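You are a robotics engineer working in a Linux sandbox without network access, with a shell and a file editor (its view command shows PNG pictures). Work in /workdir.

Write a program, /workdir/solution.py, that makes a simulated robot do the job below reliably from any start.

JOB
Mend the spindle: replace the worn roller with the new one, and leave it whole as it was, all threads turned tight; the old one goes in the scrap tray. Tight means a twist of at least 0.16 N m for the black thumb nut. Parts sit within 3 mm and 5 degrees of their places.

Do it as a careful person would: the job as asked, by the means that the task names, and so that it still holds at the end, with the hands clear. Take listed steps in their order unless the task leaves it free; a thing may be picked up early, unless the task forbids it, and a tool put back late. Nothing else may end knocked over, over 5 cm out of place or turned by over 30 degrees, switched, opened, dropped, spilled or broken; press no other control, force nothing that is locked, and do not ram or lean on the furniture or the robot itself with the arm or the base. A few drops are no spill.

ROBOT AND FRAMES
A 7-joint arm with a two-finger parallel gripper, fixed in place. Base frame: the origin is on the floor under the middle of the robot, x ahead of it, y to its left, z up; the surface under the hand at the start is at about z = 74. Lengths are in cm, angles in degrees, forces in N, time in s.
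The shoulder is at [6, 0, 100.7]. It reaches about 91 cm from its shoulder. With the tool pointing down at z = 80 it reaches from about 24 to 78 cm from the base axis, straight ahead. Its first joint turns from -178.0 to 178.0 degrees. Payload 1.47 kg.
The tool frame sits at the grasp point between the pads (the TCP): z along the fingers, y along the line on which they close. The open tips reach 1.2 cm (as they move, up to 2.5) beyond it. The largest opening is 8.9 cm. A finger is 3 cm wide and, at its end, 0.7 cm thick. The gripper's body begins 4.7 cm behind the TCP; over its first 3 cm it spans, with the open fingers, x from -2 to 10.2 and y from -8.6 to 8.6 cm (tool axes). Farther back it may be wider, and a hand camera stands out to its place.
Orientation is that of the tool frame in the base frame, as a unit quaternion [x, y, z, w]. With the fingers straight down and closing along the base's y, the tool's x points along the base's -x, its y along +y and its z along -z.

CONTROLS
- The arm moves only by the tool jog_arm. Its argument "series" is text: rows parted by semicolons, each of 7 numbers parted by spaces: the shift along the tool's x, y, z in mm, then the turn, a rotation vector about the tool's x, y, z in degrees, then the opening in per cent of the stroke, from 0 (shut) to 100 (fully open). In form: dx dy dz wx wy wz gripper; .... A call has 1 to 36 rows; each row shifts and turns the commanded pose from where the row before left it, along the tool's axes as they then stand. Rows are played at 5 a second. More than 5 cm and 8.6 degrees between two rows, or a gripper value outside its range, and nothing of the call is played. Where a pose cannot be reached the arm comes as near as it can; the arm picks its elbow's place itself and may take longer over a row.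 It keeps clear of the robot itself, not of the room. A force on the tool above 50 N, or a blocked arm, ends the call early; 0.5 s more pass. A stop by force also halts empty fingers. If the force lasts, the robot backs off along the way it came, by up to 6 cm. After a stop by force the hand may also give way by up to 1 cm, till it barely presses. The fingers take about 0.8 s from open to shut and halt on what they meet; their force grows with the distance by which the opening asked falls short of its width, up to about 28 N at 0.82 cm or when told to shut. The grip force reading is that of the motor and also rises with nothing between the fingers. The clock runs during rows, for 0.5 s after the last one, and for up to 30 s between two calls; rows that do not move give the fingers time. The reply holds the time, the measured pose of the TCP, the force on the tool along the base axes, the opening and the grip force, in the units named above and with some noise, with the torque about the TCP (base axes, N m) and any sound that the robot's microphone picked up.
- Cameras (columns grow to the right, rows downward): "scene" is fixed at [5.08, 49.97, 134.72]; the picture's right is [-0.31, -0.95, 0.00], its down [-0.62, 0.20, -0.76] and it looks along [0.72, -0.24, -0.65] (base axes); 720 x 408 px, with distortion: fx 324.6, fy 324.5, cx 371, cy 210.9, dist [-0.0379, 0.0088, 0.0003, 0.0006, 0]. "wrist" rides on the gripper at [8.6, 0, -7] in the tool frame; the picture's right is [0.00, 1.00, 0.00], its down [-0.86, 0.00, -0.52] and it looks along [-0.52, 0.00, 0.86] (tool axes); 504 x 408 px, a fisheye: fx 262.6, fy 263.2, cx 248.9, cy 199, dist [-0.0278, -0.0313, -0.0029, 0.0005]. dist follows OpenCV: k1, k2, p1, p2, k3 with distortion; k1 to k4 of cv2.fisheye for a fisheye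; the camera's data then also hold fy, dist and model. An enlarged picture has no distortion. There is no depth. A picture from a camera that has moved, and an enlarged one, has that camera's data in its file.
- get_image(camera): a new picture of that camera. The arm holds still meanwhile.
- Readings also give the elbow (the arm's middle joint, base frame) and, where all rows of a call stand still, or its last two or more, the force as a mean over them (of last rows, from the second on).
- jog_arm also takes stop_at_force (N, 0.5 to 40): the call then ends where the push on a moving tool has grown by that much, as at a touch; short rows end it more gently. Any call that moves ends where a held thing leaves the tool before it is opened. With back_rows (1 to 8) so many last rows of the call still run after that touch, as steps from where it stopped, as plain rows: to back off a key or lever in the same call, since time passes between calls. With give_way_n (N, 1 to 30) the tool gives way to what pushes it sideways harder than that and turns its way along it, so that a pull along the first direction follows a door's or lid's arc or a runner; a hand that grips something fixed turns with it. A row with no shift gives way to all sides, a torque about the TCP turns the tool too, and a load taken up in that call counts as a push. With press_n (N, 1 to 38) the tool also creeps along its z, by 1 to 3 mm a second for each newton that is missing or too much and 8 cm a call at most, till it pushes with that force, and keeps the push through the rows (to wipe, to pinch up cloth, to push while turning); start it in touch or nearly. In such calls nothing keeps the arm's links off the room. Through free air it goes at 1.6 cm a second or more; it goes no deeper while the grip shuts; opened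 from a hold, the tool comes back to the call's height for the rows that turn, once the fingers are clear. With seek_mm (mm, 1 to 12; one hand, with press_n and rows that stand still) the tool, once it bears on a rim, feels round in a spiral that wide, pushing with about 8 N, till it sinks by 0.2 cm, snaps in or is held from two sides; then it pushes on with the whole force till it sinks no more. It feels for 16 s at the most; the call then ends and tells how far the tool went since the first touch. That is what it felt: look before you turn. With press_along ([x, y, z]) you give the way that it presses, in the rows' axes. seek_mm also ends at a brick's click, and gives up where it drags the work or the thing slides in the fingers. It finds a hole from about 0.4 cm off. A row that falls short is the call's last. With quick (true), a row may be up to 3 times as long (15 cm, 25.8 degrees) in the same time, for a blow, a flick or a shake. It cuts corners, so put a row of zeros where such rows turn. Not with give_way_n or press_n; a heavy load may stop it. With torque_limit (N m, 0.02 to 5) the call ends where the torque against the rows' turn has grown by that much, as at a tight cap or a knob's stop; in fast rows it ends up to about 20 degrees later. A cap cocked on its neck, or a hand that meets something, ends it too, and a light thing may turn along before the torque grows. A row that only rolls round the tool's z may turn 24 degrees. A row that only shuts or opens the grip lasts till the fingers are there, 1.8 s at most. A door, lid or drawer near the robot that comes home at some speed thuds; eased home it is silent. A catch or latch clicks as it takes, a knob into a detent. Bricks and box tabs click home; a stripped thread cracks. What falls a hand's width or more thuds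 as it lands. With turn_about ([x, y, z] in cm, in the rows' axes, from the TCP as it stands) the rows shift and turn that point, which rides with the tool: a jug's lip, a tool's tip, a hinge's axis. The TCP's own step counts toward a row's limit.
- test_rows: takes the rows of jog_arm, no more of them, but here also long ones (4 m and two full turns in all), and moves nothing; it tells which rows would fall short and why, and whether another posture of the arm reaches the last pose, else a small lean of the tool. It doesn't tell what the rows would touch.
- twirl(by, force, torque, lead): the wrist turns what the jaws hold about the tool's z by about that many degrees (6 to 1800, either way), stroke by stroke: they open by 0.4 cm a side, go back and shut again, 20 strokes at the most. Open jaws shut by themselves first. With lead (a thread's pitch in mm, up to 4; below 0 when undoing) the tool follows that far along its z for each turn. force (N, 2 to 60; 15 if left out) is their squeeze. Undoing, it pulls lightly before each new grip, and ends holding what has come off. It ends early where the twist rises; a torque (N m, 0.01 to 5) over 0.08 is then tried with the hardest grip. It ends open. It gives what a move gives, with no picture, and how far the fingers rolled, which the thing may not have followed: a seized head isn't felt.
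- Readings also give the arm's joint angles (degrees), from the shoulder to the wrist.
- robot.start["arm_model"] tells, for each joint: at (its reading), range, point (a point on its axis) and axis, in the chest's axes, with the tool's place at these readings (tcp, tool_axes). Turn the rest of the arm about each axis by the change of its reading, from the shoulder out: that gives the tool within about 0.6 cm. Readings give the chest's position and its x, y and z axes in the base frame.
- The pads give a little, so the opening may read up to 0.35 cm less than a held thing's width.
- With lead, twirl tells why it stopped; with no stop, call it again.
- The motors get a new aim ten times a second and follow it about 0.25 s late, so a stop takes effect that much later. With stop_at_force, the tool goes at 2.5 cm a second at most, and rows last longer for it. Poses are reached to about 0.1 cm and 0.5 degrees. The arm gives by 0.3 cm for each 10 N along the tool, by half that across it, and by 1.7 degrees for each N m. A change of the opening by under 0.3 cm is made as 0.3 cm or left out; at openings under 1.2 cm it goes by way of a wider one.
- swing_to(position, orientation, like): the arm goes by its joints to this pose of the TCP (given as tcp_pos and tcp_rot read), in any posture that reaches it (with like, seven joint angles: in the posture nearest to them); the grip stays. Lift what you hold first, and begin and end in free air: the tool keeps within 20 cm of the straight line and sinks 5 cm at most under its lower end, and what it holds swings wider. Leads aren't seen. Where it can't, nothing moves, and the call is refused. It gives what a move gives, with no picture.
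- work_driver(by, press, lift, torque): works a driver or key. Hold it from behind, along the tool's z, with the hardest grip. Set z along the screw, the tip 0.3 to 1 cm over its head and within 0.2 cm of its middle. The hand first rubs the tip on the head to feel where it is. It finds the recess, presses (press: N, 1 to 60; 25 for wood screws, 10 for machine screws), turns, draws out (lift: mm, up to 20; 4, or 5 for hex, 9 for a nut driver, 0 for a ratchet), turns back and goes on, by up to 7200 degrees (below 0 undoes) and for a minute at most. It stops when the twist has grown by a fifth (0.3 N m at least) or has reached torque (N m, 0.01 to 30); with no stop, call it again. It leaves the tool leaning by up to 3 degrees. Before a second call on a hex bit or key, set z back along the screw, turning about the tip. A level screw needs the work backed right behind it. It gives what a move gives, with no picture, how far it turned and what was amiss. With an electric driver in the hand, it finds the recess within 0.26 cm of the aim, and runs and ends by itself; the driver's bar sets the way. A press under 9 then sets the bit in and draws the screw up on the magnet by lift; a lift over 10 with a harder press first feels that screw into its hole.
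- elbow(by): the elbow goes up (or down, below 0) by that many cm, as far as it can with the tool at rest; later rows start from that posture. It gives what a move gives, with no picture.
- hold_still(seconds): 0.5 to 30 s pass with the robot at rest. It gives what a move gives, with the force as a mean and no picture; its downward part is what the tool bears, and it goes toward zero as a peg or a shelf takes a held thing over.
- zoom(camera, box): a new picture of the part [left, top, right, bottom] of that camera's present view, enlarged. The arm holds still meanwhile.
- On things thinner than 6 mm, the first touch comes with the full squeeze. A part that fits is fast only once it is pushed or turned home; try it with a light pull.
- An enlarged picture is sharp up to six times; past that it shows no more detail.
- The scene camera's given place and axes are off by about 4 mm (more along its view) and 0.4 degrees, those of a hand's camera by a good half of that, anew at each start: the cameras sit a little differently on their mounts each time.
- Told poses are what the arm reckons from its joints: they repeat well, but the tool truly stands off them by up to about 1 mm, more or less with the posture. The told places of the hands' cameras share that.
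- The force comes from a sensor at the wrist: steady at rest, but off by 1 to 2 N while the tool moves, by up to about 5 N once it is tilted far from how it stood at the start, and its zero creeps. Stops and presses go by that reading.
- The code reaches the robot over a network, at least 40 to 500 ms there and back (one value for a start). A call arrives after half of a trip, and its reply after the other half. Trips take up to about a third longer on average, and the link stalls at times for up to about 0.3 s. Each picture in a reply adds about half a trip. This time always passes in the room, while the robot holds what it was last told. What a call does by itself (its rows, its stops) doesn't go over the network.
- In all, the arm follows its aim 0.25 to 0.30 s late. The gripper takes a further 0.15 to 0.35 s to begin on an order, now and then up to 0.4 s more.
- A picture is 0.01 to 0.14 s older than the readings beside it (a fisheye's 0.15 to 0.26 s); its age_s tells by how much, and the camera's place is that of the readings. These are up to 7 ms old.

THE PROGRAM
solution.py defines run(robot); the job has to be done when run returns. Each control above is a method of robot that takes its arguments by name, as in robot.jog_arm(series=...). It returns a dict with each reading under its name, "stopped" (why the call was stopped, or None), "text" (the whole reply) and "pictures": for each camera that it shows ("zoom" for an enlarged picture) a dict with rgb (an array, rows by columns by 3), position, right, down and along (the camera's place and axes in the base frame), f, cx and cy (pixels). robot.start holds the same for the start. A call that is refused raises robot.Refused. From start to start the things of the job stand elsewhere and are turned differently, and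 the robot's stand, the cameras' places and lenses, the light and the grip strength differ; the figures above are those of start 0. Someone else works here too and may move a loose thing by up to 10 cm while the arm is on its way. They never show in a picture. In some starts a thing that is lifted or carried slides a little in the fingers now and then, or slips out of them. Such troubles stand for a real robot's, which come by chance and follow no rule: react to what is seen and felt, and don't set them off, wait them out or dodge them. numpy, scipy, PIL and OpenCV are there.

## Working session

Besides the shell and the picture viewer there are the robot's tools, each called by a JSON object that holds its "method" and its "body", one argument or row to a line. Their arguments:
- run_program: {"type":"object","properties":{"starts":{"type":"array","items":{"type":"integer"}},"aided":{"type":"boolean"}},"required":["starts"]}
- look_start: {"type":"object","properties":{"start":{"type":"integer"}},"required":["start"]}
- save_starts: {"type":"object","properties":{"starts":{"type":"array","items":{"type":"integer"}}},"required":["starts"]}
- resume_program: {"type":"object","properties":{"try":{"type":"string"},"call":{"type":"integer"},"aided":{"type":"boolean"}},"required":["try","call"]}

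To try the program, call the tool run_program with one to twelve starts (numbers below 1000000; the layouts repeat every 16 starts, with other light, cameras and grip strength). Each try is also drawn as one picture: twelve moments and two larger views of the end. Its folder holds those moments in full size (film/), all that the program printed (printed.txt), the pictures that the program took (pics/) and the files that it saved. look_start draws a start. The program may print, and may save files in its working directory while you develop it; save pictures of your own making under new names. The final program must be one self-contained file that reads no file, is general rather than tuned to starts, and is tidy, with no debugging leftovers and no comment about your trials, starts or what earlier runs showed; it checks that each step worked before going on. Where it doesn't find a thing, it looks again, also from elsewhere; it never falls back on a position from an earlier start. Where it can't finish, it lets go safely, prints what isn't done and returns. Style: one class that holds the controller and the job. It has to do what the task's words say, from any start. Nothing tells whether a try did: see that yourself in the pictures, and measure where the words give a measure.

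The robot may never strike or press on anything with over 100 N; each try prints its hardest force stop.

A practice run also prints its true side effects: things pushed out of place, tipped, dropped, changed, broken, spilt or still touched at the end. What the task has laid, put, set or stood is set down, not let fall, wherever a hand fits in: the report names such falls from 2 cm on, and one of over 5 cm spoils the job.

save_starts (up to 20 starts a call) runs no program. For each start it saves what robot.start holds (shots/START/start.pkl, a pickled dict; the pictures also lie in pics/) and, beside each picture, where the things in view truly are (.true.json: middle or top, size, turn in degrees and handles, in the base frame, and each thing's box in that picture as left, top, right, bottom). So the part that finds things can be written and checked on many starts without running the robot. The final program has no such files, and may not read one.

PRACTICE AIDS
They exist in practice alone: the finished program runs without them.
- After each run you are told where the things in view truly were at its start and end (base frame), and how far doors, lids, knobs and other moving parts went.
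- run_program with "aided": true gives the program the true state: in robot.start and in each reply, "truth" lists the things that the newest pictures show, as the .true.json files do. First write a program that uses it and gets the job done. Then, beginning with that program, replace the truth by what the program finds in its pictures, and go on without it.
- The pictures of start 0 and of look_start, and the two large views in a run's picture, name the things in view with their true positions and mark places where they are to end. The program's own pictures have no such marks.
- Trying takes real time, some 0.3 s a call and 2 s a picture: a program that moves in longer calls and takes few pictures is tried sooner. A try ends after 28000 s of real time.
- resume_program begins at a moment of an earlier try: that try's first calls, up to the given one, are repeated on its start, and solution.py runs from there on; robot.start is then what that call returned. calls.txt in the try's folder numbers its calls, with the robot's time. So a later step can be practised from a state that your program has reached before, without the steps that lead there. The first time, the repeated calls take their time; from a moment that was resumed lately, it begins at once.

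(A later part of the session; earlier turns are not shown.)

View /workdir/pics/m_scene0.png

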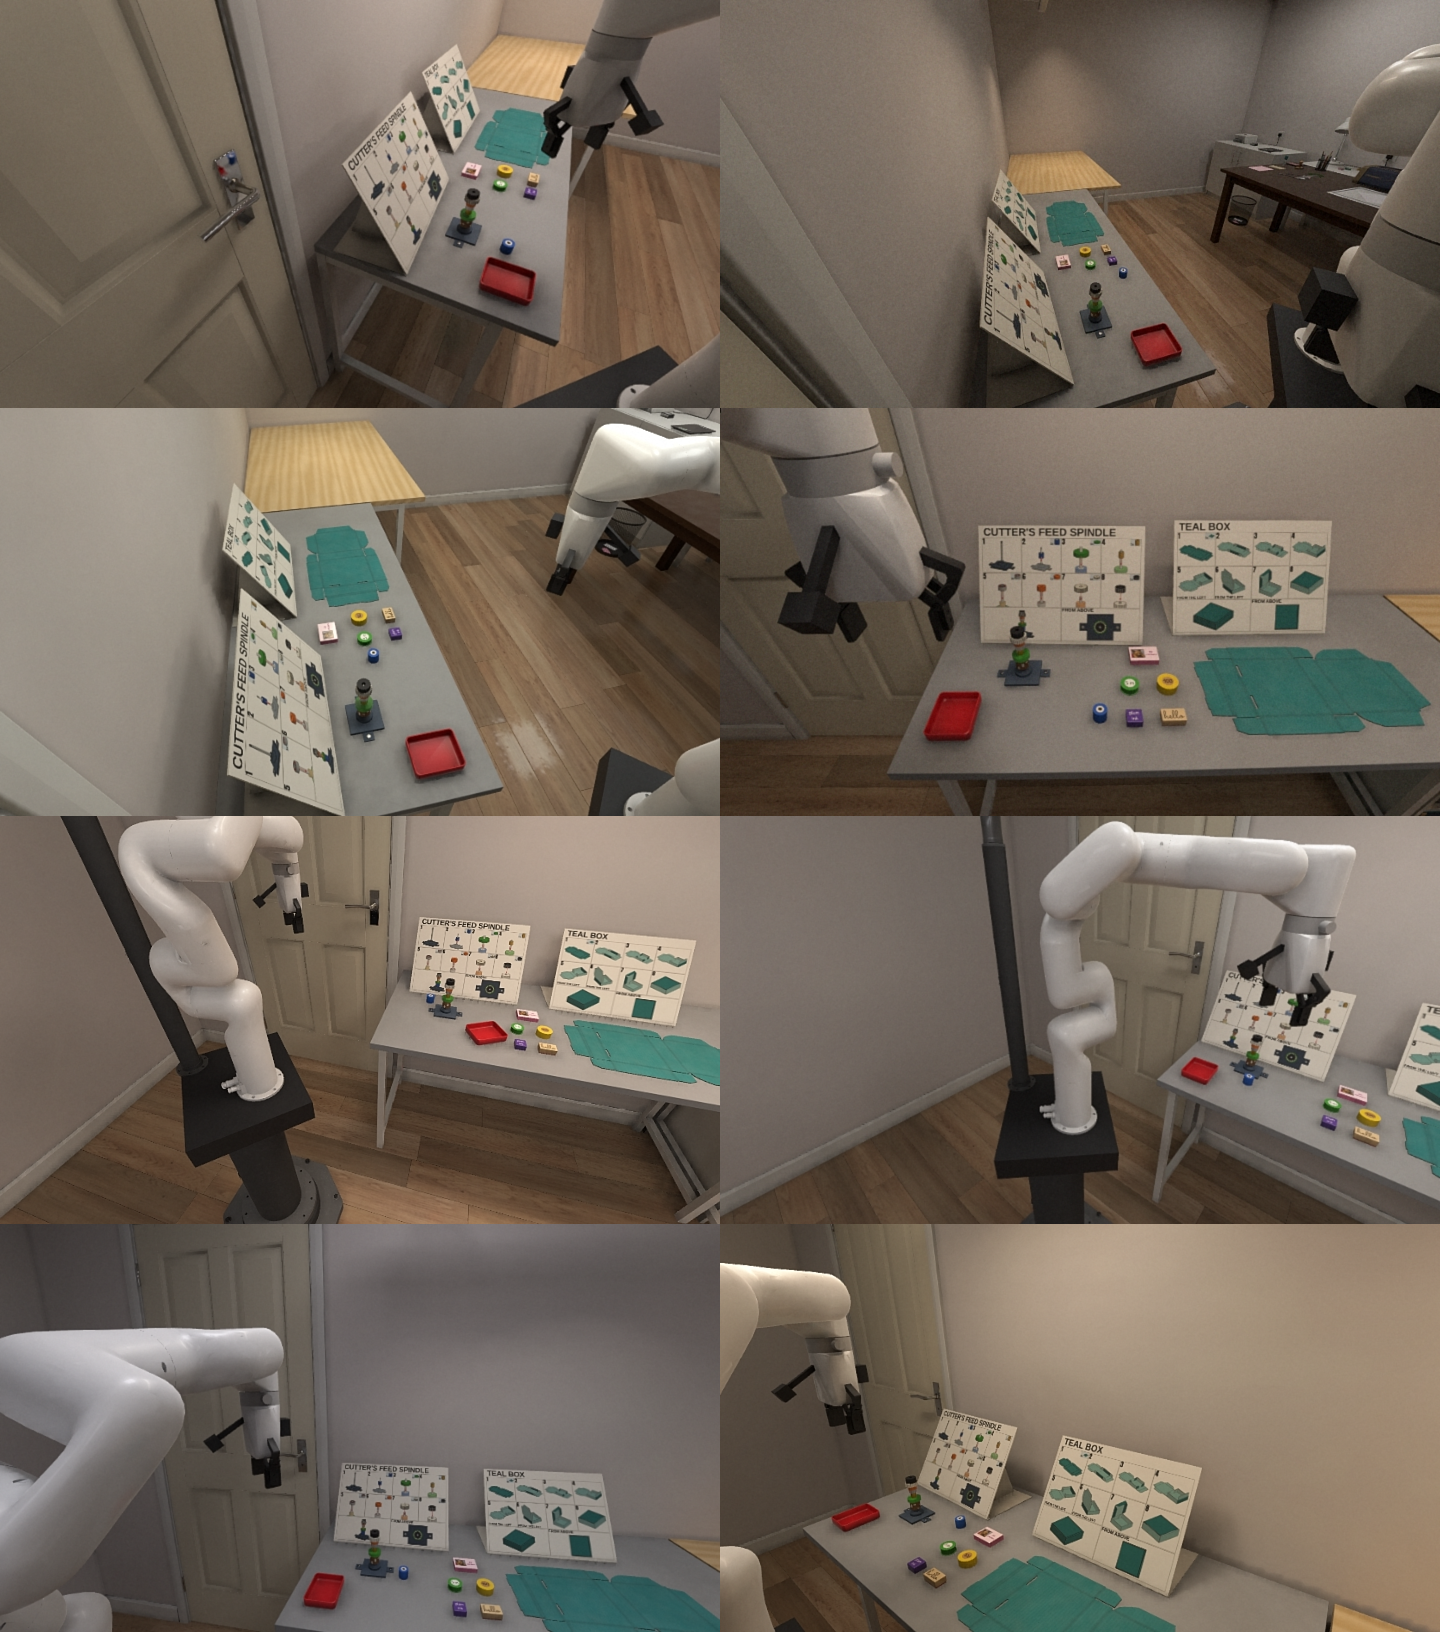

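View /workdir/pics/m_scene1.png

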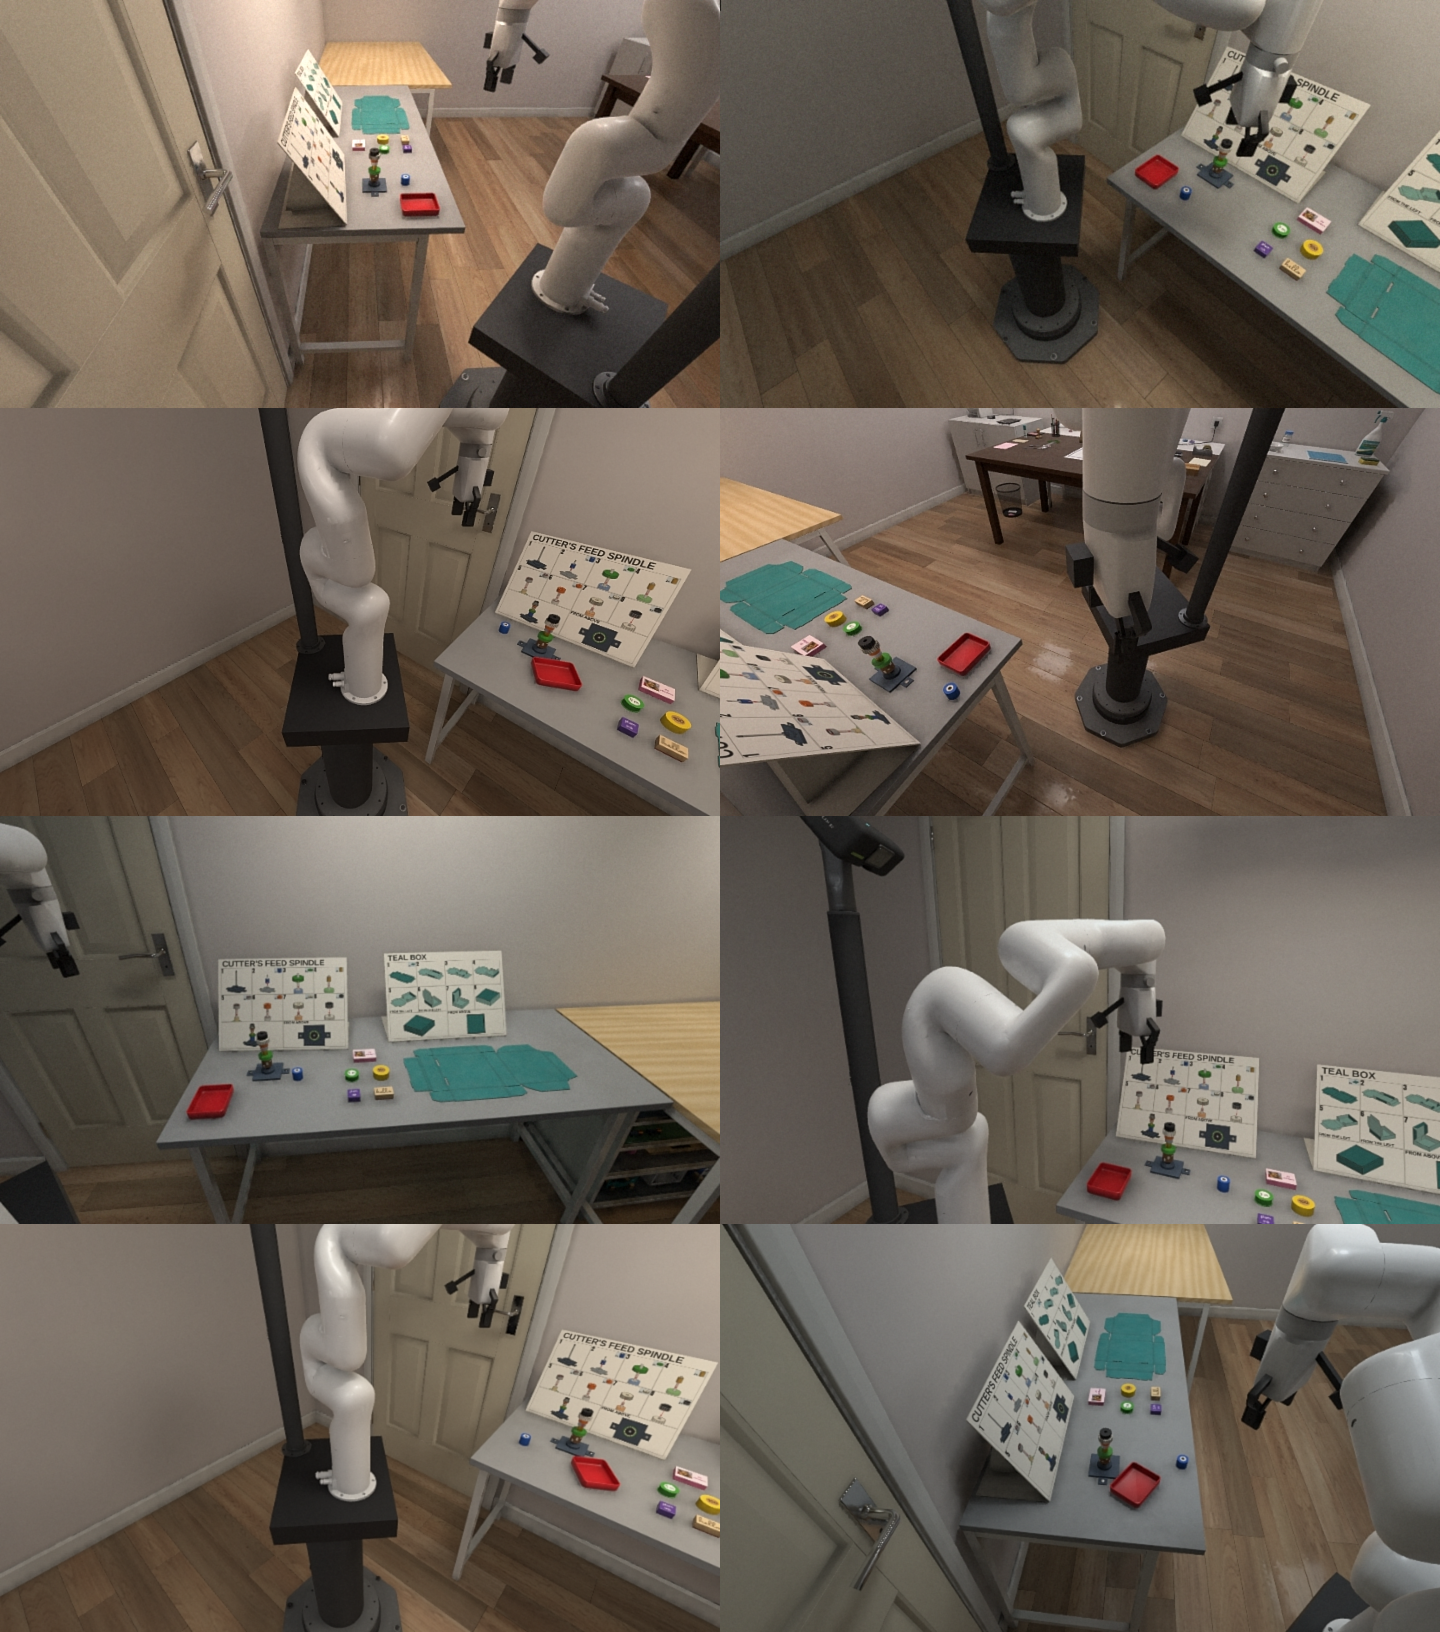

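View /workdir/pics/m_wrist0.png

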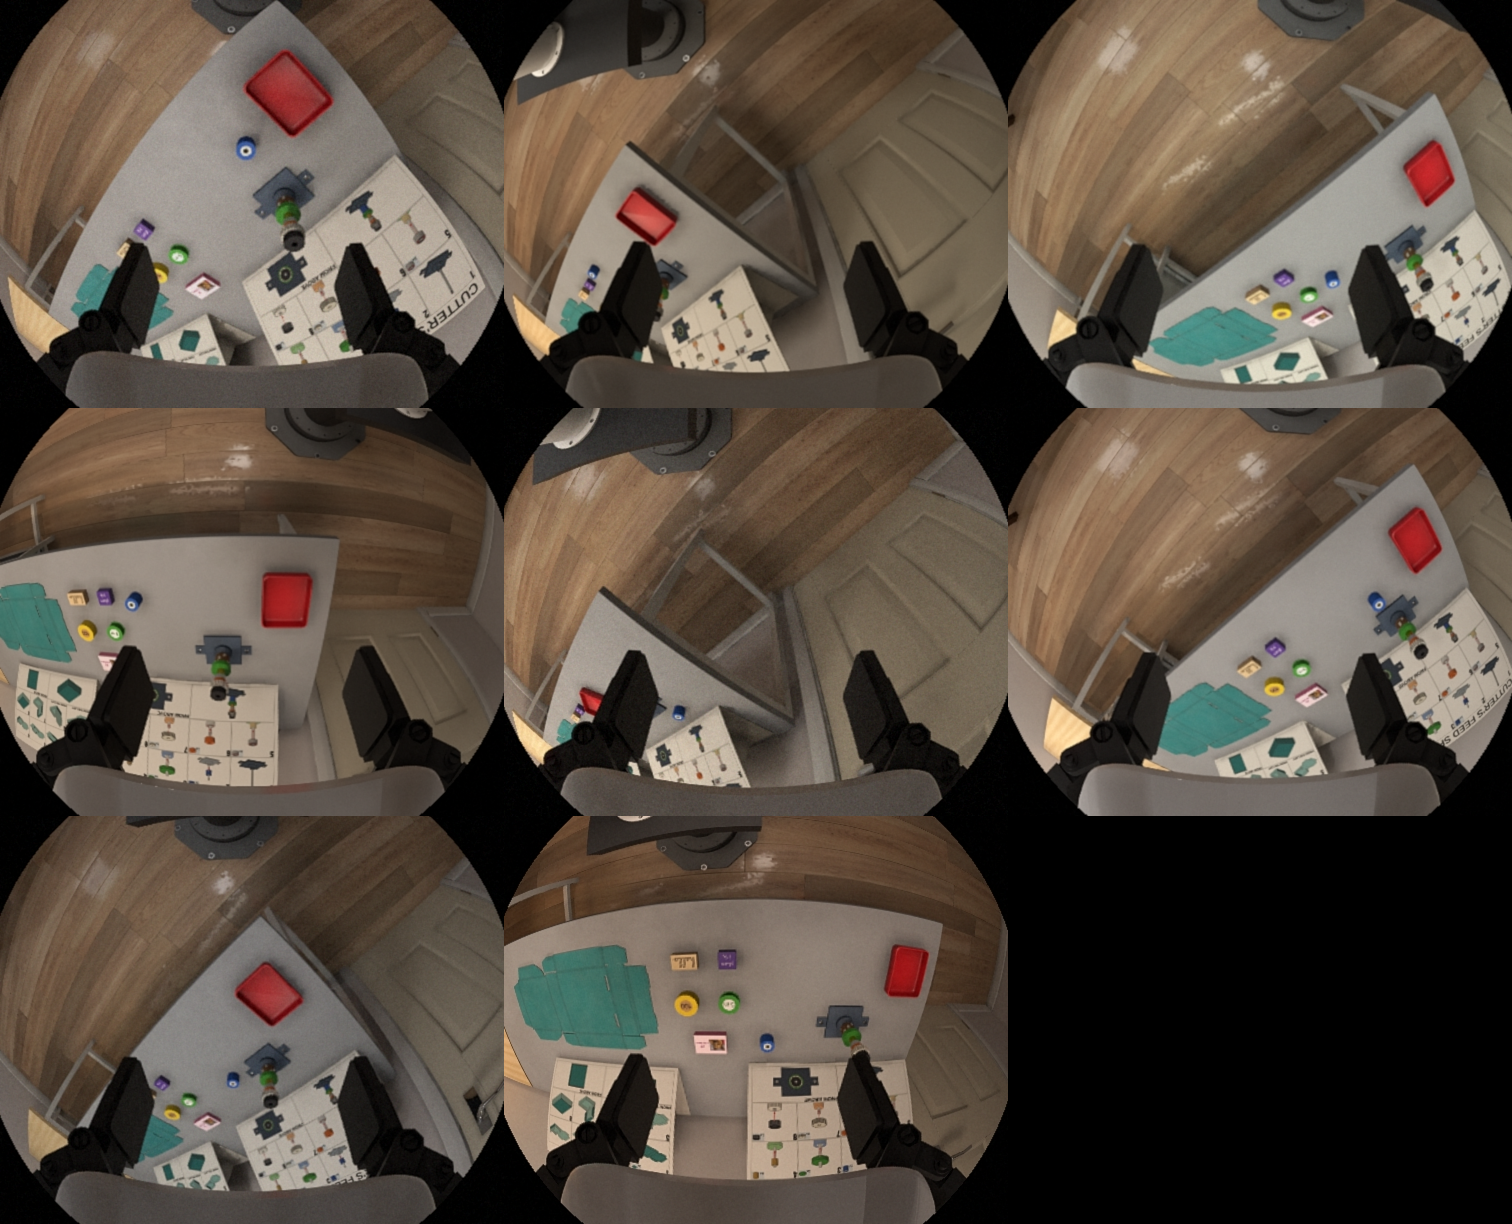

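```bash
cd /workdir; cat > solution.py <<'E'
import numpy as np
def run(robot):
    for box in ([250,110,430,240],[255,130,345,200],[340,130,430,200],[255,165,345,240],[340,165,430,240],[270,205,340,285],[355,285,405,325],[30,60,260,250]):
        r=robot.zoom(camera='scene',box=box)
        p=r['pictures']['zoom']
        print({k:(v if k!='rgb' else v.shape) for k,v in p.items()})
    print(r['text']); print(r.keys())
    r=robot.zoom(camera='wrist',box=[180,210,270,300])
    p=r['pictures']['zoom']
    print({k:(v if k!='rgb' else v.shape) for k,v in p.items()})
    r=robot.jog_arm(series='0 0 0 0 0 0 0')
    print(r['text']); print(r.keys(), r['pictures'].keys())
    r=robot.zoom(camera='scene',box=[30,60,260,250])
    r=robot.get_image(camera='wrist')
    print(r['text']); print(r.keys(), r['pictures'].keys())
    print(dir(robot))
E
```

```text
(no output)
```

{"method": "run_program", "body": {
  "starts": [3],
  "aided": true
}}

```text
start 3: the program ran to its end; ended at 4 s after 12 calls; force stops 0; side effects: none; picture: runs/003_start3/film.png
truly, at the start (base frame, cm): new roller middle [52.0, -52.5, 75.4], turned 54.0 degrees; green guide wheel middle [65.0, -35.0, 80.1], turned -90.0 degrees; brass sleeve middle [65.0, -35.0, 81.5], turned -90.0 degrees; ball bearing middle [65.0, -35.0, 82.9], turned -90.0 degrees; orange collar middle [65.0, -35.0, 84.1], turned -90.0 degrees; white drive gear middle [65.0, -35.0, 85.3], turned -90.0 degrees; black thumb nut middle [65.0, -35.0, 86.7], turned -90.0 degrees; worn roller middle [65.0, -35.0, 78.2], turned -90.0 degrees; scrap tray top [52.0, -22.5, 74.4], turned -90.0 degrees; scrap tray middle [52.0, -22.5, 75.2], turned -90.0 degrees
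truly, at the end (base frame, cm): new roller middle [52.0, -52.5, 75.4], turned 54.0 degrees; green guide wheel middle [65.0, -35.0, 80.1], turned -90.0 degrees; brass sleeve middle [65.0, -35.0, 81.5], turned -90.0 degrees; ball bearing middle [65.0, -35.0, 82.9], turned -90.0 degrees; orange collar middle [65.0, -35.0, 84.1], turned -90.0 degrees; white drive gear middle [65.0, -35.0, 85.3], turned -90.0 degrees; black thumb nut middle [65.0, -35.0, 86.7], turned -90.0 degrees; worn roller middle [65.0, -35.0, 78.2], turned -90.0 degrees; scrap tray top [52.0, -22.5, 74.4], turned -90.0 degrees; scrap tray middle [52.0, -22.5, 75.2], turned -90.0 degrees
'f': 1933.2, 'cx': 283.2, 'cy': 251.7, 'age_s': 0.016, 'rgb': (411, 720, 3)}
{'position': array([  5.1 , -50.01, 134.72]), 'right': array([-0.0195, -0.9998,  0.    ]), 'down': array([-0.6004,  0.0117, -0.7996]), 'along': array([ 0.7995, -0.0156, -0.6005]), 'f': 1806.7, 'cx': 698.7, 'cy': 30.4, 'age_s': 0.039, 'rgb': (411, 720, 3)}
{'position': array([  5.1 , -50.01, 134.72]), 'right': array([-0.0195, -0.9998,  0.    ]), 'down': array([-0.6004,  0.0117, -0.7996]), 'along': array([ 0.7995, -0.0156, -0.6005]), 'f': 3597.9, 'cx': 268.1, 'cy': -756.2, 'age_s': 0.042, 'rgb': (411, 720, 3)}
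{'position': array([  5.1 , -50.01, 134.72]), 'right': array([-0.0195, -0.9998,  0.    ]), 'down': array([-0.6004,  0.0117, -0.7996]), 'along': array([ 0.7995, -0.0156, -0.6005]), 'f': 738.8, 'cx': 808.7, 'cy': 327.2, 'age_s': 0.045, 'rgb': (411, 720, 3)}
2.09 times; it has an f, cx and cy of its own
dict_keys(['stopped', 'text', '2.09 times; it has an f, cx and cy of its own', 'truth', 'pictures'])
{'position': array([ 27.08, -29.48, 118.24]), 'right': array([-1.4e-03,  1.0e+00, -6.0e-04]), 'down': array([0.856 , 0.0015, 0.517 ]), 'along': array([ 5.17e-01,  2.00e-04, -8.56e-01]), 'f': 1341.1, 'cx': 386.0, 'cy': -56.5, 'age_s': 0.171, 'rgb': (504, 504, 3)}
time_s: 3.4
tcp_pos: [35.64, -29.51, 111.2]
tcp_rot: [0.0, 1.0, 0.0, 0.0]
force: [0.1, 0.0, 0.0]
mean force: [0.06, 0.04, -0.03]
torque: [0.0, 0.01, 0.0]
finger_gap: 0.0
grasp_force: 22.8
joint angles: [-31.1, -11.3, -12.0, 104.9, -2.4, 86.2, 137.2]
elbow: [4.8, -0.61, 130.41]
joints allow a turn about the tool's z of: [40.0, -320.0]
chest position: [0.01, 0.01, 100.7]
chest axes: [[1.0, 0.0, 0.0], [0.0, 1.0, 0.0], [0.0, 0.0, 1.0]]
dict_keys(['stopped', 'text', 'time_s', 'tcp_pos', 'tcp_rot', 'force', 'mean force', 'torque', 'finger_gap', 'grasp_force', 'joint angles', 'elbow', "joints allow a turn about the tool's z of", 'chest position', 'chest axes', 'truth', 'pictures']) dict_keys([])
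taken
dict_keys(['stopped', 'text', 'taken', 'truth', 'pictures']) dict_keys(['wrist'])
['Refused', '__class__', '__delattr__', '__dict__', '__dir__', '__doc__', '__eq__', '__firstlineno__', '__format__', '__ge__', '__getattr__', '__getattribute__', '__getstate__', '__gt__', '__hash__', '__init__', '__init_subclass__', '__le__', '__lt__', '__module__', '__ne__', '__new__', '__reduce__', '__reduce_ex__', '__repr__', '__setattr__', '__sizeof__', '__static_attributes__', '__str__', '__subclasshook__', '__weakref__', '_answer', '_n', 'start']
```

```bash
cd /workdir; ls -R runs/003_start3; cat runs/003_start3/calls.txt; cat > mont.py <<'E'
import sys
from PIL import Image, ImageDraw
out=sys.argv[1]; cols=int(sys.argv[2]); sc=float(sys.argv[3]); fs=sys.argv[4:]
ims=[Image.open(f).convert('RGB') for f in fs]
ims=[i.resize((int(i.width*sc),int(i.height*sc)),Image.LANCZOS) for i in ims]
w=max(i.width for i in ims);h=max(i.height for i in ims)
M=Image.new('RGB',(w*cols,h*(-(-len(ims)//cols))))
for k,i in enumerate(ims):
    M.paste(i,(w*(k%cols),h*(k//cols))); ImageDraw.Draw(M).text((w*(k%cols)+3,h*(k//cols)+3),fs[k].split('/')[-1],fill=(255,255,0))
M.save(out)
E
python3 mont.py pics/a.png 2 1 $(ls runs/003_start3/pics/*zoom*.png)
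```

```text
runs/003_start3:
calls.txt
film
film.png
pics
printed.txt
solution.py

runs/003_start3/film:
00_0s.png
01_0s.png
02_0s.png
03_0s.png
04_0s.png
05_0s.png
06_4s.png
07_4s.png
08_4s.png
09_4s.png
10_4s.png
11_4s.png

runs/003_start3/pics:
000_scene.json
000_scene.png
000_wrist.json
000_wrist.png
001_zoom.json
001_zoom.png
002_zoom.json
002_zoom.png
003_zoom.json
003_zoom.png
004_zoom.json
004_zoom.png
005_zoom.json
005_zoom.png
006_zoom.json
006_zoom.png
007_zoom.json
007_zoom.png
008_zoom.json
008_zoom.png
009_zoom.json
009_zoom.png
011_zoom.json
011_zoom.png
012_wrist.json
012_wrist.png
1 0.1 s zoom
2 0.3 s zoom
3 0.5 s zoom
4 0.6 s zoom
5 0.8 s zoom
6 1.0 s zoom
7 1.2 s zoom
8 1.3 s zoom
9 1.5 s zoom
10 3.4 s jog_arm
11 3.5 s zoom
12 3.7 s get_image
```

View /workdir/pics/a.png

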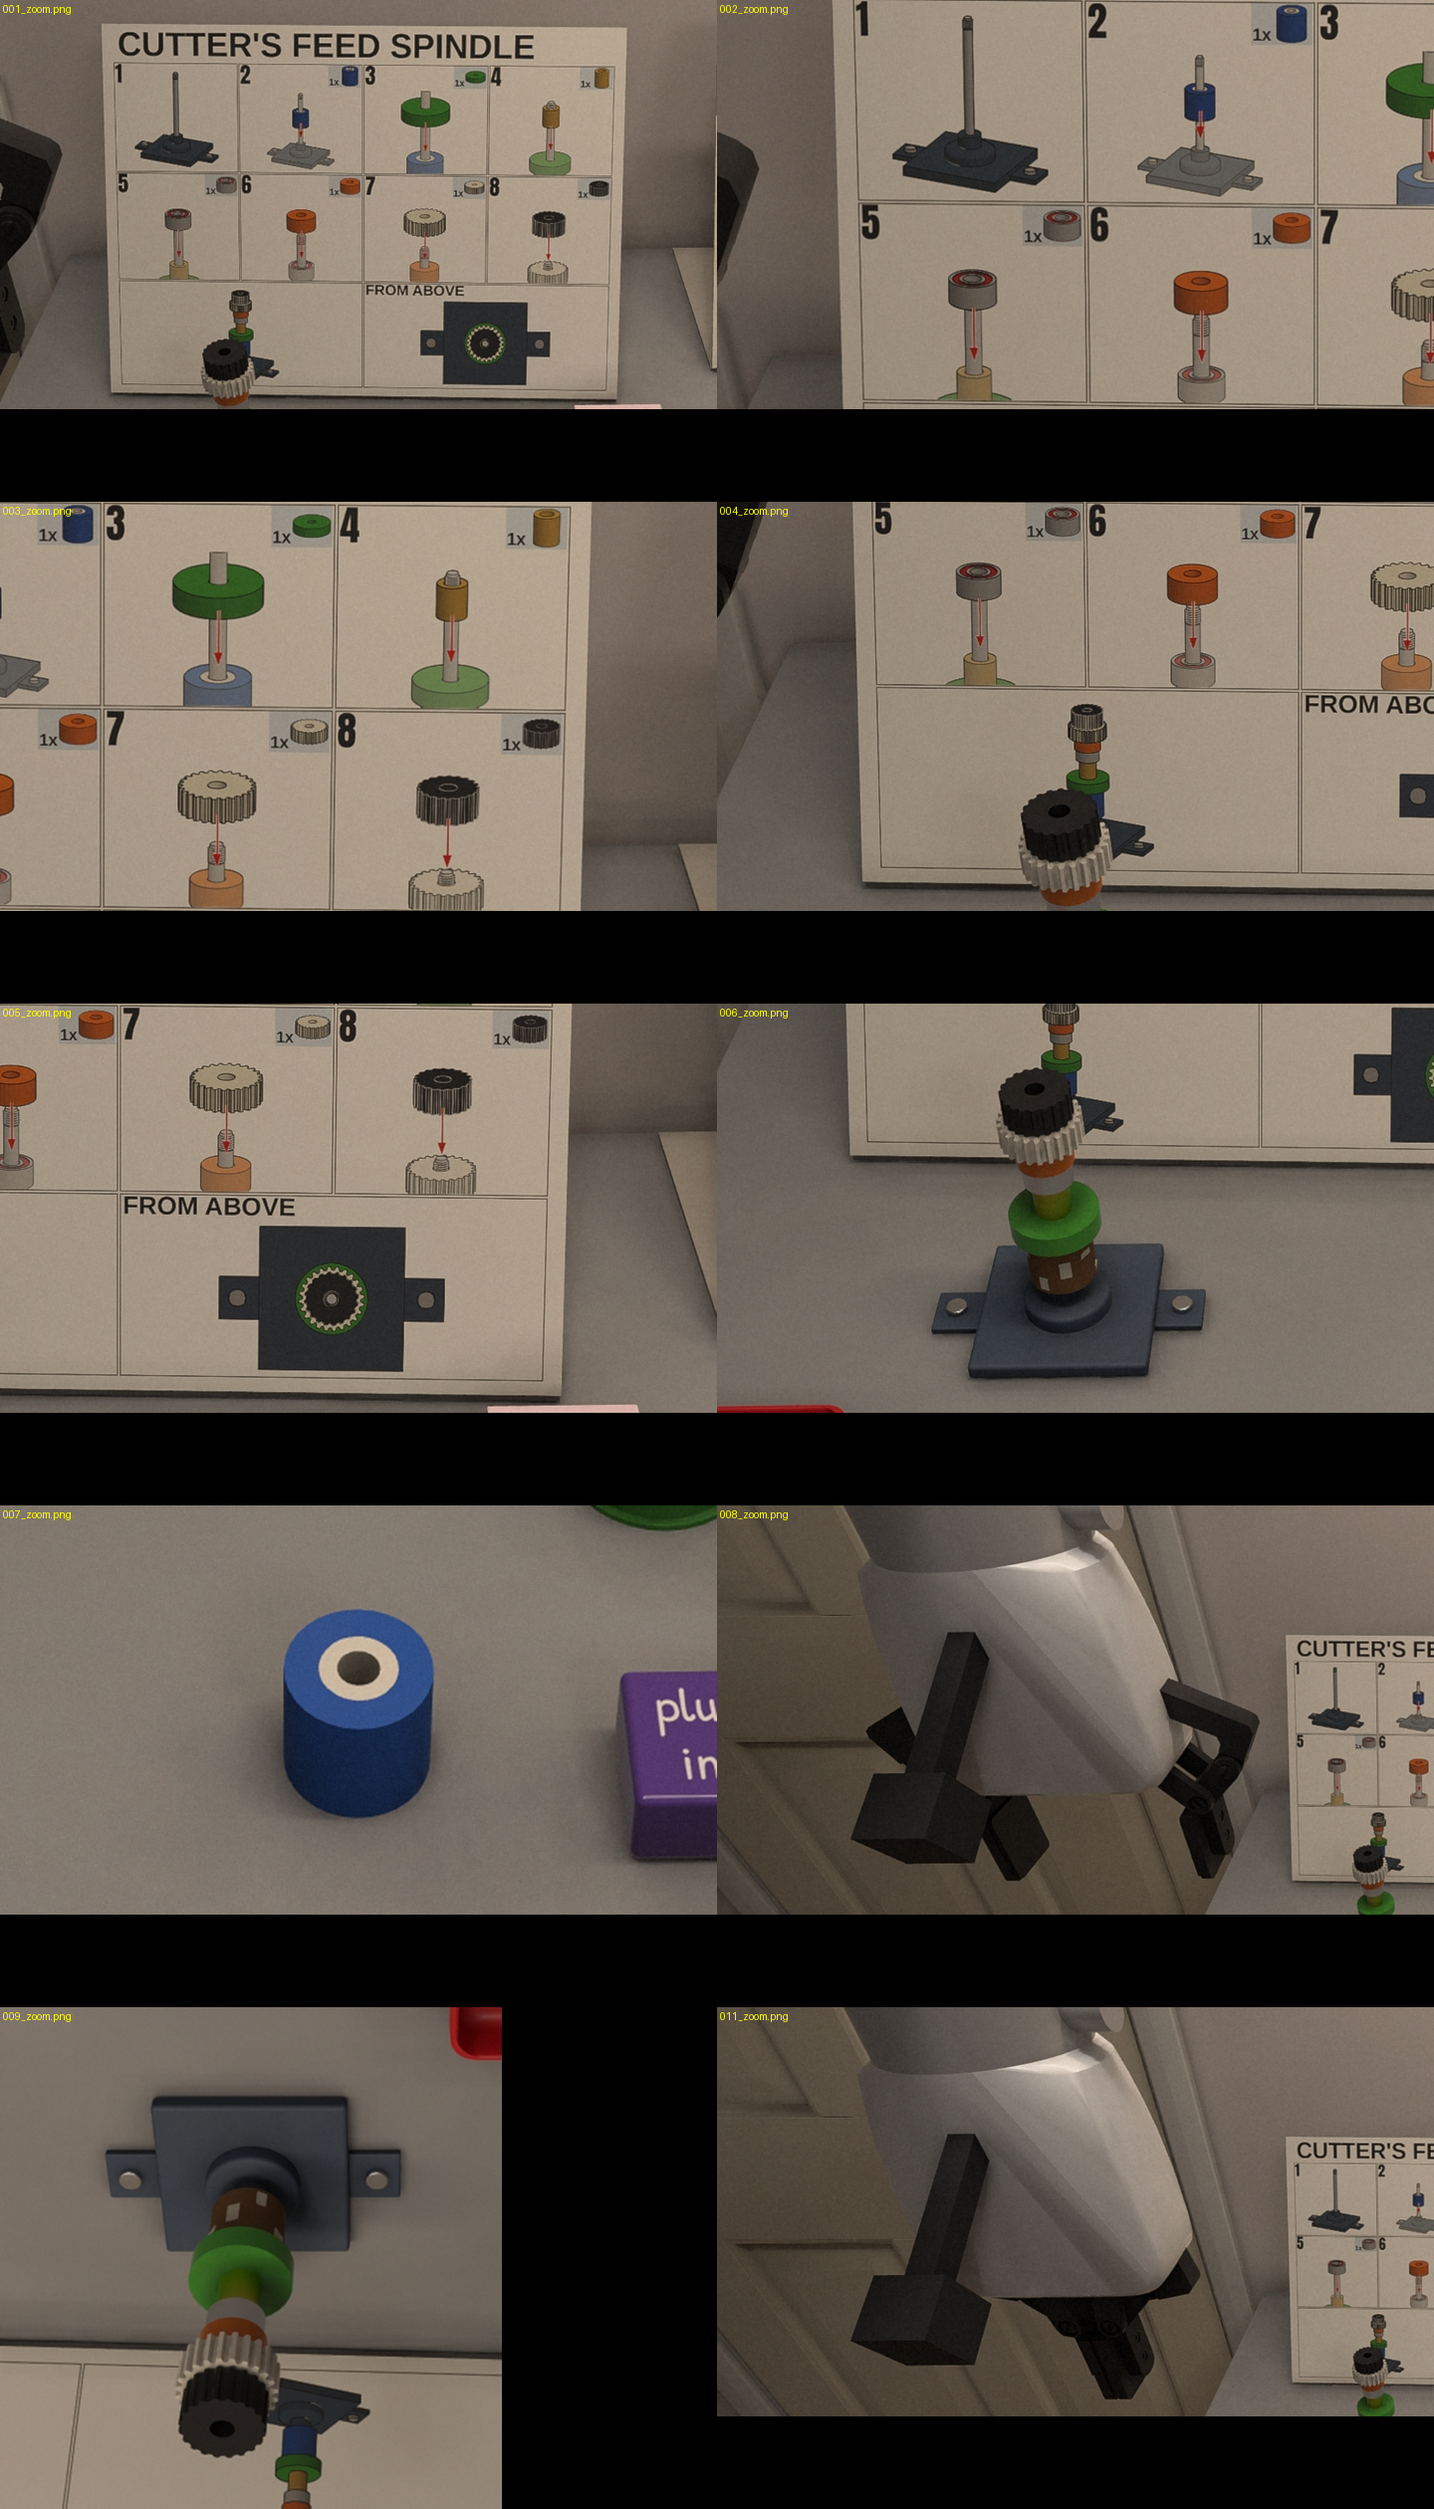

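```bash
mkdir -p /workdir/dev; cd /workdir; cat > dev/base.py <<'E'
import numpy as np, cv2, pickle, time
from scipy.spatial.transform import Rotation as Rot
np.set_printoptions(precision=3,suppress=True,linewidth=160)
def pose_R(az,tilt=0.0):
    """camera side toward azimuth az; fingers lean toward az by tilt (camera on top)"""
    a=np.radians(az)
    x=np.array([np.cos(a),np.sin(a),0]); z=np.array([0,0,-1.]); y=np.cross(z,x)
    return np.column_stack([x,y,z])@Rot.from_rotvec([0,np.radians(tilt),0]).as_matrix()
class B:
    def __init__(s,robot):
        s.r=robot; s.take(robot.start); s.g=100 if robot.start['finger_gap']>8.5 else 0
        s.truth={}; s.tr(robot.start)
    def tr(s,r):
        t=r.get('truth',[])
        if isinstance(t,dict): t=t.get('things',[])
        for k in t:
            if 'centre' in k: s.truth[k['name']]=k
    def take(s,r):
        s.last=r
        if 'tcp_pos' in r:
            s.p=np.array(r['tcp_pos'],float); s.R=Rot.from_quat(r['tcp_rot']).as_matrix(); s.q=np.array(r['joint angles'])
        return r
    def show(s,tag=''):
        r=s.last
        print(tag,'t',r['time_s'],'p',r['tcp_pos'],'q',r['tcp_rot'],'F',r.get('mean force',r['force']),'T',r['torque'],'gap',r['finger_gap'],r['grasp_force'],'J',r['joint angles'],'stop',r['stopped'])
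    def rows(s,p,R=None,step=4.,deg=7.,g=None,via=None):
        R=s.R if R is None else R
        p=np.array(p,float)
        rv=Rot.from_matrix(s.R.T@R).as_rotvec()
        n=max(1,int(np.ceil(max(np.linalg.norm(p-s.p)/step,np.degrees(np.linalg.norm(rv))/deg))))
        out=[];Rc=s.R.copy();dR=Rot.from_rotvec(rv/n).as_matrix()
        for i in range(n):
            out.append(list(Rc.T@(p-s.p)/n*10)+list(np.degrees(rv/n))+[s.g if g is None else g]); Rc=Rc@dR
        return out
    def jog(s,rows,**k):
        for i in range(0,len(rows),36):
            r=s.take(s.r.jog_arm(series='; '.join(' '.join('%.3f'%v for v in row) for row in rows[i:i+36]),**k))
            if r['stopped']: break
        s.g=rows[-1][6]
        return r
    def go(s,p,R=None,step=4.,deg=7.,g=None,**k):
        return s.jog(s.rows(p,R,step,deg,g),**k)
    def grip(s,g,n=1):
        return s.jog([[0,0,0,0,0,0,g]]*n)
    def swing(s,p,R):
        az=np.degrees(np.arctan2(p[1],p[0]-6))
        return s.take(s.r.swing_to(position=[float(v) for v in p],orientation=[float(v) for v in Rot.from_matrix(R).as_quat()],like=[az,10,0,90,0,80,0]))
    def proj(s,pic,P):
        d=np.array(P,float)-pic['position']; c=np.array([d@pic['right'],d@pic['down'],d@pic['along']])
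        x,y=c[0]/c[2],c[1]/c[2]; r=np.hypot(x,y)
        if pic.get('model')=='fisheye':
            t=np.arctan(r);k=pic['dist'];m=t*(1+k[0]*t**2+k[1]*t**4+k[2]*t**6+k[3]*t**8)/r
        elif 'dist' in pic:
            k=pic['dist'];m=1+k[0]*r*r+k[1]*r**4
        else:m=1
        return np.array([pic['cx']+pic['f']*x*m,pic['cy']+pic.get('fy',pic['f'])*y*m])
    def wristpic(s):
        w=dict(s.r.start['pictures']['wrist'])
        w['position']=s.p+s.R@[8.62,0,-7]; w['right']=s.R@[0,1,0]; w['down']=s.R@[-.856,0,-.517]; w['along']=s.R@[-.517,0,.856]
        return w
    def zoom(s,cam,P,half):
        pic=s.r.start['pictures']['scene'] if cam=='scene' else s.wristpic()
        u,v=s.proj(pic,P); H,W=pic['rgb'].shape[:2]
        hw=half*(W/H if cam=='scene' else 1)
        u=np.clip(u,hw,W-hw);v=np.clip(v,half,H-half)
        r=s.r.zoom(camera=cam,box=[int(u-hw),int(v-half),int(u+hw),int(v+half)]); s.tr(r)
        return r['pictures']['zoom']
    def img(s,cam='wrist'):
        r=s.r.get_image(camera=cam); s.tr(r); return r['pictures'][cam]
E
cat > dev/e1.py <<'E'
def run(robot):
    b=B(robot)
    print(robot.start['truth'] if 'truth' in robot.start else None)
    b.swing([54,-40,100],pose_R(-40)); print(b.last['text'])
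    b.go([54,-40,100],pose_R(-40)); b.show('corr')
    b.go([54,-40,100],pose_R(-40)); b.show('corr')
    b.img()
    b.go([52,-40,80],pose_R(-90)); b.show('low')
    for g in (100,60,45,34,25,18,0):
        b.grip(g,3); b.show('g%d'%g)
        b.go([52,-40,77.5],pose_R(-90))
        b.go([52,-40,74],step=0.15,stop_at_force=3); b.show('  touch')
        if g==100: print(b.last['text'])
        b.take(robot.hold_still(seconds=0.5)); b.show('  held')
        if g in(100,34,18): b.zoom('scene',b.p+[0,0,4],45)
        b.go([52,-40,79],pose_R(-90)); b.show('  up')
    b.go([52,-40,95],pose_R(0),g=34)
    b.zoom('scene',b.p+[0,0,4],65)
    b.zoom('wrist',b.p,100)
    b.go([52,-40,95],pose_R(0),g=100)
    b.zoom('scene',b.p+[0,0,4],65)
    b.go([65,-35,95],pose_R(-30),g=60); b.show('above')
    b.zoom('wrist',[65,-35,87.4],42)
    b.go([65,-35,95],pose_R(-30),g=60); b.show('above')
E
cat dev/base.py dev/e1.py > solution.py
```

```text
(no output)
```

{"method": "run_program", "body": {
  "starts": [3],
  "aided": true
}}

```text
start 3: the program ran to its end; ended at 71 s after 51 calls; force stops 0; side effects: none; picture: runs/004_start3/film.png
truly, at the start (base frame, cm): new roller middle [52.0, -52.5, 75.4], turned 54.0 degrees; green guide wheel middle [65.0, -35.0, 80.1], turned -90.0 degrees; brass sleeve middle [65.0, -35.0, 81.5], turned -90.0 degrees; ball bearing middle [65.0, -35.0, 82.9], turned -90.0 degrees; orange collar middle [65.0, -35.0, 84.1], turned -90.0 degrees; white drive gear middle [65.0, -35.0, 85.3], turned -90.0 degrees; black thumb nut middle [65.0, -35.0, 86.7], turned -90.0 degrees; worn roller middle [65.0, -35.0, 78.2], turned -90.0 degrees; scrap tray top [52.0, -22.5, 74.4], turned -90.0 degrees; scrap tray middle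 [52.0, -22.5, 75.2], turned -90.0 degrees
truly, at the end (base frame, cm): new roller middle [52.0, -52.5, 75.4], turned 54.0 degrees; green guide wheel middle [65.0, -35.0, 80.1], turned -90.0 degrees; brass sleeve middle [65.0, -35.0, 81.5], turned -90.0 degrees; ball bearing middle [65.0, -35.0, 82.9], turned -90.0 degrees; orange collar middle [65.0, -35.0, 84.1], turned -90.0 degrees; white drive gear middle [65.0, -35.0, 85.3], turned -90.0 degrees; black thumb nut middle [65.0, -35.0, 86.7], turned -90.0 degrees; worn roller middle [65.0, -35.0, 78.2], turned -90.0 degrees; scrap tray top [52.0, -22.5, 74.4], turned -90.0 degrees; feed spindle leaflet middle [84.8, -43.7, 87.3], turned -92.0 degrees; scrap tray middle [52.0, -22.5, 75.2], turned -90.0 degrees; ribbon middle [60.0, -59.5, 74.9], turned -90.0 degrees; ink cube middle [51.0, -59.5, 74.9], turned -90.0 degrees; sticker pack middle [70.0, -64.0, 74.8], turned -90.0 degrees; yellow roll middle [60.0, -68.0, 75.1], turned -90.0 degrees; hello stamp middle [51.0, -67.5, 75.0], turned -90.0 degrees
 now lies on the row's line, as far along as the tool got
  held t 44.8 p [52.03, -40.09, 76.55] q [-0.706, 0.708, 0.002, -0.001] F [-0.3, -0.04, 0.34] T [0.02, -0.02, 0.0] gap 2.21 0.0 J [-34.4, 41.8, -8.1, 91.8, 7.4, 47.1, 44.6] stop None
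  up t 45.8 p [51.96, -39.93, 79.04] q [-0.707, 0.708, -0.004, 0.0] F [-0.2, 0.1, -0.1] T [-0.01, -0.03, 0.0] gap 2.21 0.1 J [-33.9, 38.6, -8.6, 93.0, 7.0, 48.5, 44.8] stop None
g18 t 48.3 p [52.05, -39.94, 79.13] q [-0.707, 0.708, -0.003, -0.001] F [-0.15, -0.01, -0.16] T [0.01, -0.02, 0.0] gap 1.6 0.0 J [-33.9, 38.6, -8.6, 92.7, 7.0, 48.8, 44.9] stop None
  touch t 51.5 p [52.0, -40.03, 76.55] q [-0.707, 0.707, 0.003, -0.001] F [-0.2, 0.2, 0.5] T [-0.01, 0.01, 0.0] gap 1.6 0.2 J [-34.2, 41.8, -8.3, 91.9, 7.5, 47.1, 44.4] stop stopped in row 9: the force on the tool changed by as much as was asked; the commanded pose now lies on the row's line, as far along as the tool got
  held t 52.6 p [52.01, -40.04, 76.55] q [-0.707, 0.707, 0.003, -0.001] F [-0.17, 0.04, 0.25] T [0.01, 0.0, 0.0] gap 1.6 0.1 J [-34.2, 41.8, -8.3, 91.9, 7.5, 47.1, 44.4] stop None
  up t 53.6 p [51.82, -39.91, 78.89] q [0.707, -0.707, -0.001, -0.002] F [-0.2, 0.0, -0.5] T [0.01, -0.02, 0.0] gap 1.6 0.0 J [-34.1, 38.9, -8.6, 92.7, 7.5, 49.1, 44.3] stop None
g0 t 55.4 p [51.94, -40.0, 78.96] q [-0.707, 0.707, -0.001, 0.003] F [-0.12, 0.02, -0.09] T [0.0, -0.01, 0.0] gap 0.0 22.4 J [-34.1, 38.9, -8.6, 92.5, 7.5, 49.0, 44.3] stop None
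  touch t 59.0 p [52.03, -40.01, 76.47] q [0.707, -0.707, -0.001, 0.001] F [-0.2, -0.1, 0.4] T [0.03, 0.01, 0.0] gap 0.0 22.1 J [-34.0, 41.7, -8.5, 92.3, 7.7, 46.7, 44.3] stop stopped in row 10: the force on the tool changed by as much as was asked; the commanded pose now lies on the row's line, as far along as the tool got
  held t 60.1 p [52.04, -40.01, 76.47] q [0.707, -0.707, -0.001, 0.001] F [-0.12, -0.1, 0.18] T [0.03, 0.02, 0.01] gap 0.0 22.6 J [-34.0, 41.8, -8.5, 92.2, 7.8, 46.7, 44.3] stop None
  up t 61.0 p [51.91, -39.9, 78.88] q [0.707, -0.707, -0.001, 0.001] F [0.3, -0.3, -0.1] T [0.02, 0.04, 0.0] gap 0.0 22.8 J [-33.6, 39.0, -9.0, 92.6, 7.4, 49.1, 44.5] stop None
above t 68.9 p [64.99, -34.98, 94.97] q [0.966, -0.259, -0.001, 0.0] F [-0.1, -0.1, 0.1] T [0.01, -0.01, 0.0] gap 5.38 0.1 J [-31.2, 51.8, 1.4, 42.9, -1.1, 85.4, -0.3] stop None
above t 70.7 p [64.98, -34.97, 94.97] q [0.966, -0.259, -0.001, 0.0] F [0.0, -0.2, 0.1] T [0.03, 0.0, 0.0] gap 5.38 0.0 J [-31.2, 51.8, 1.4, 42.9, -1.1, 85.5, -0.3] stop None
```

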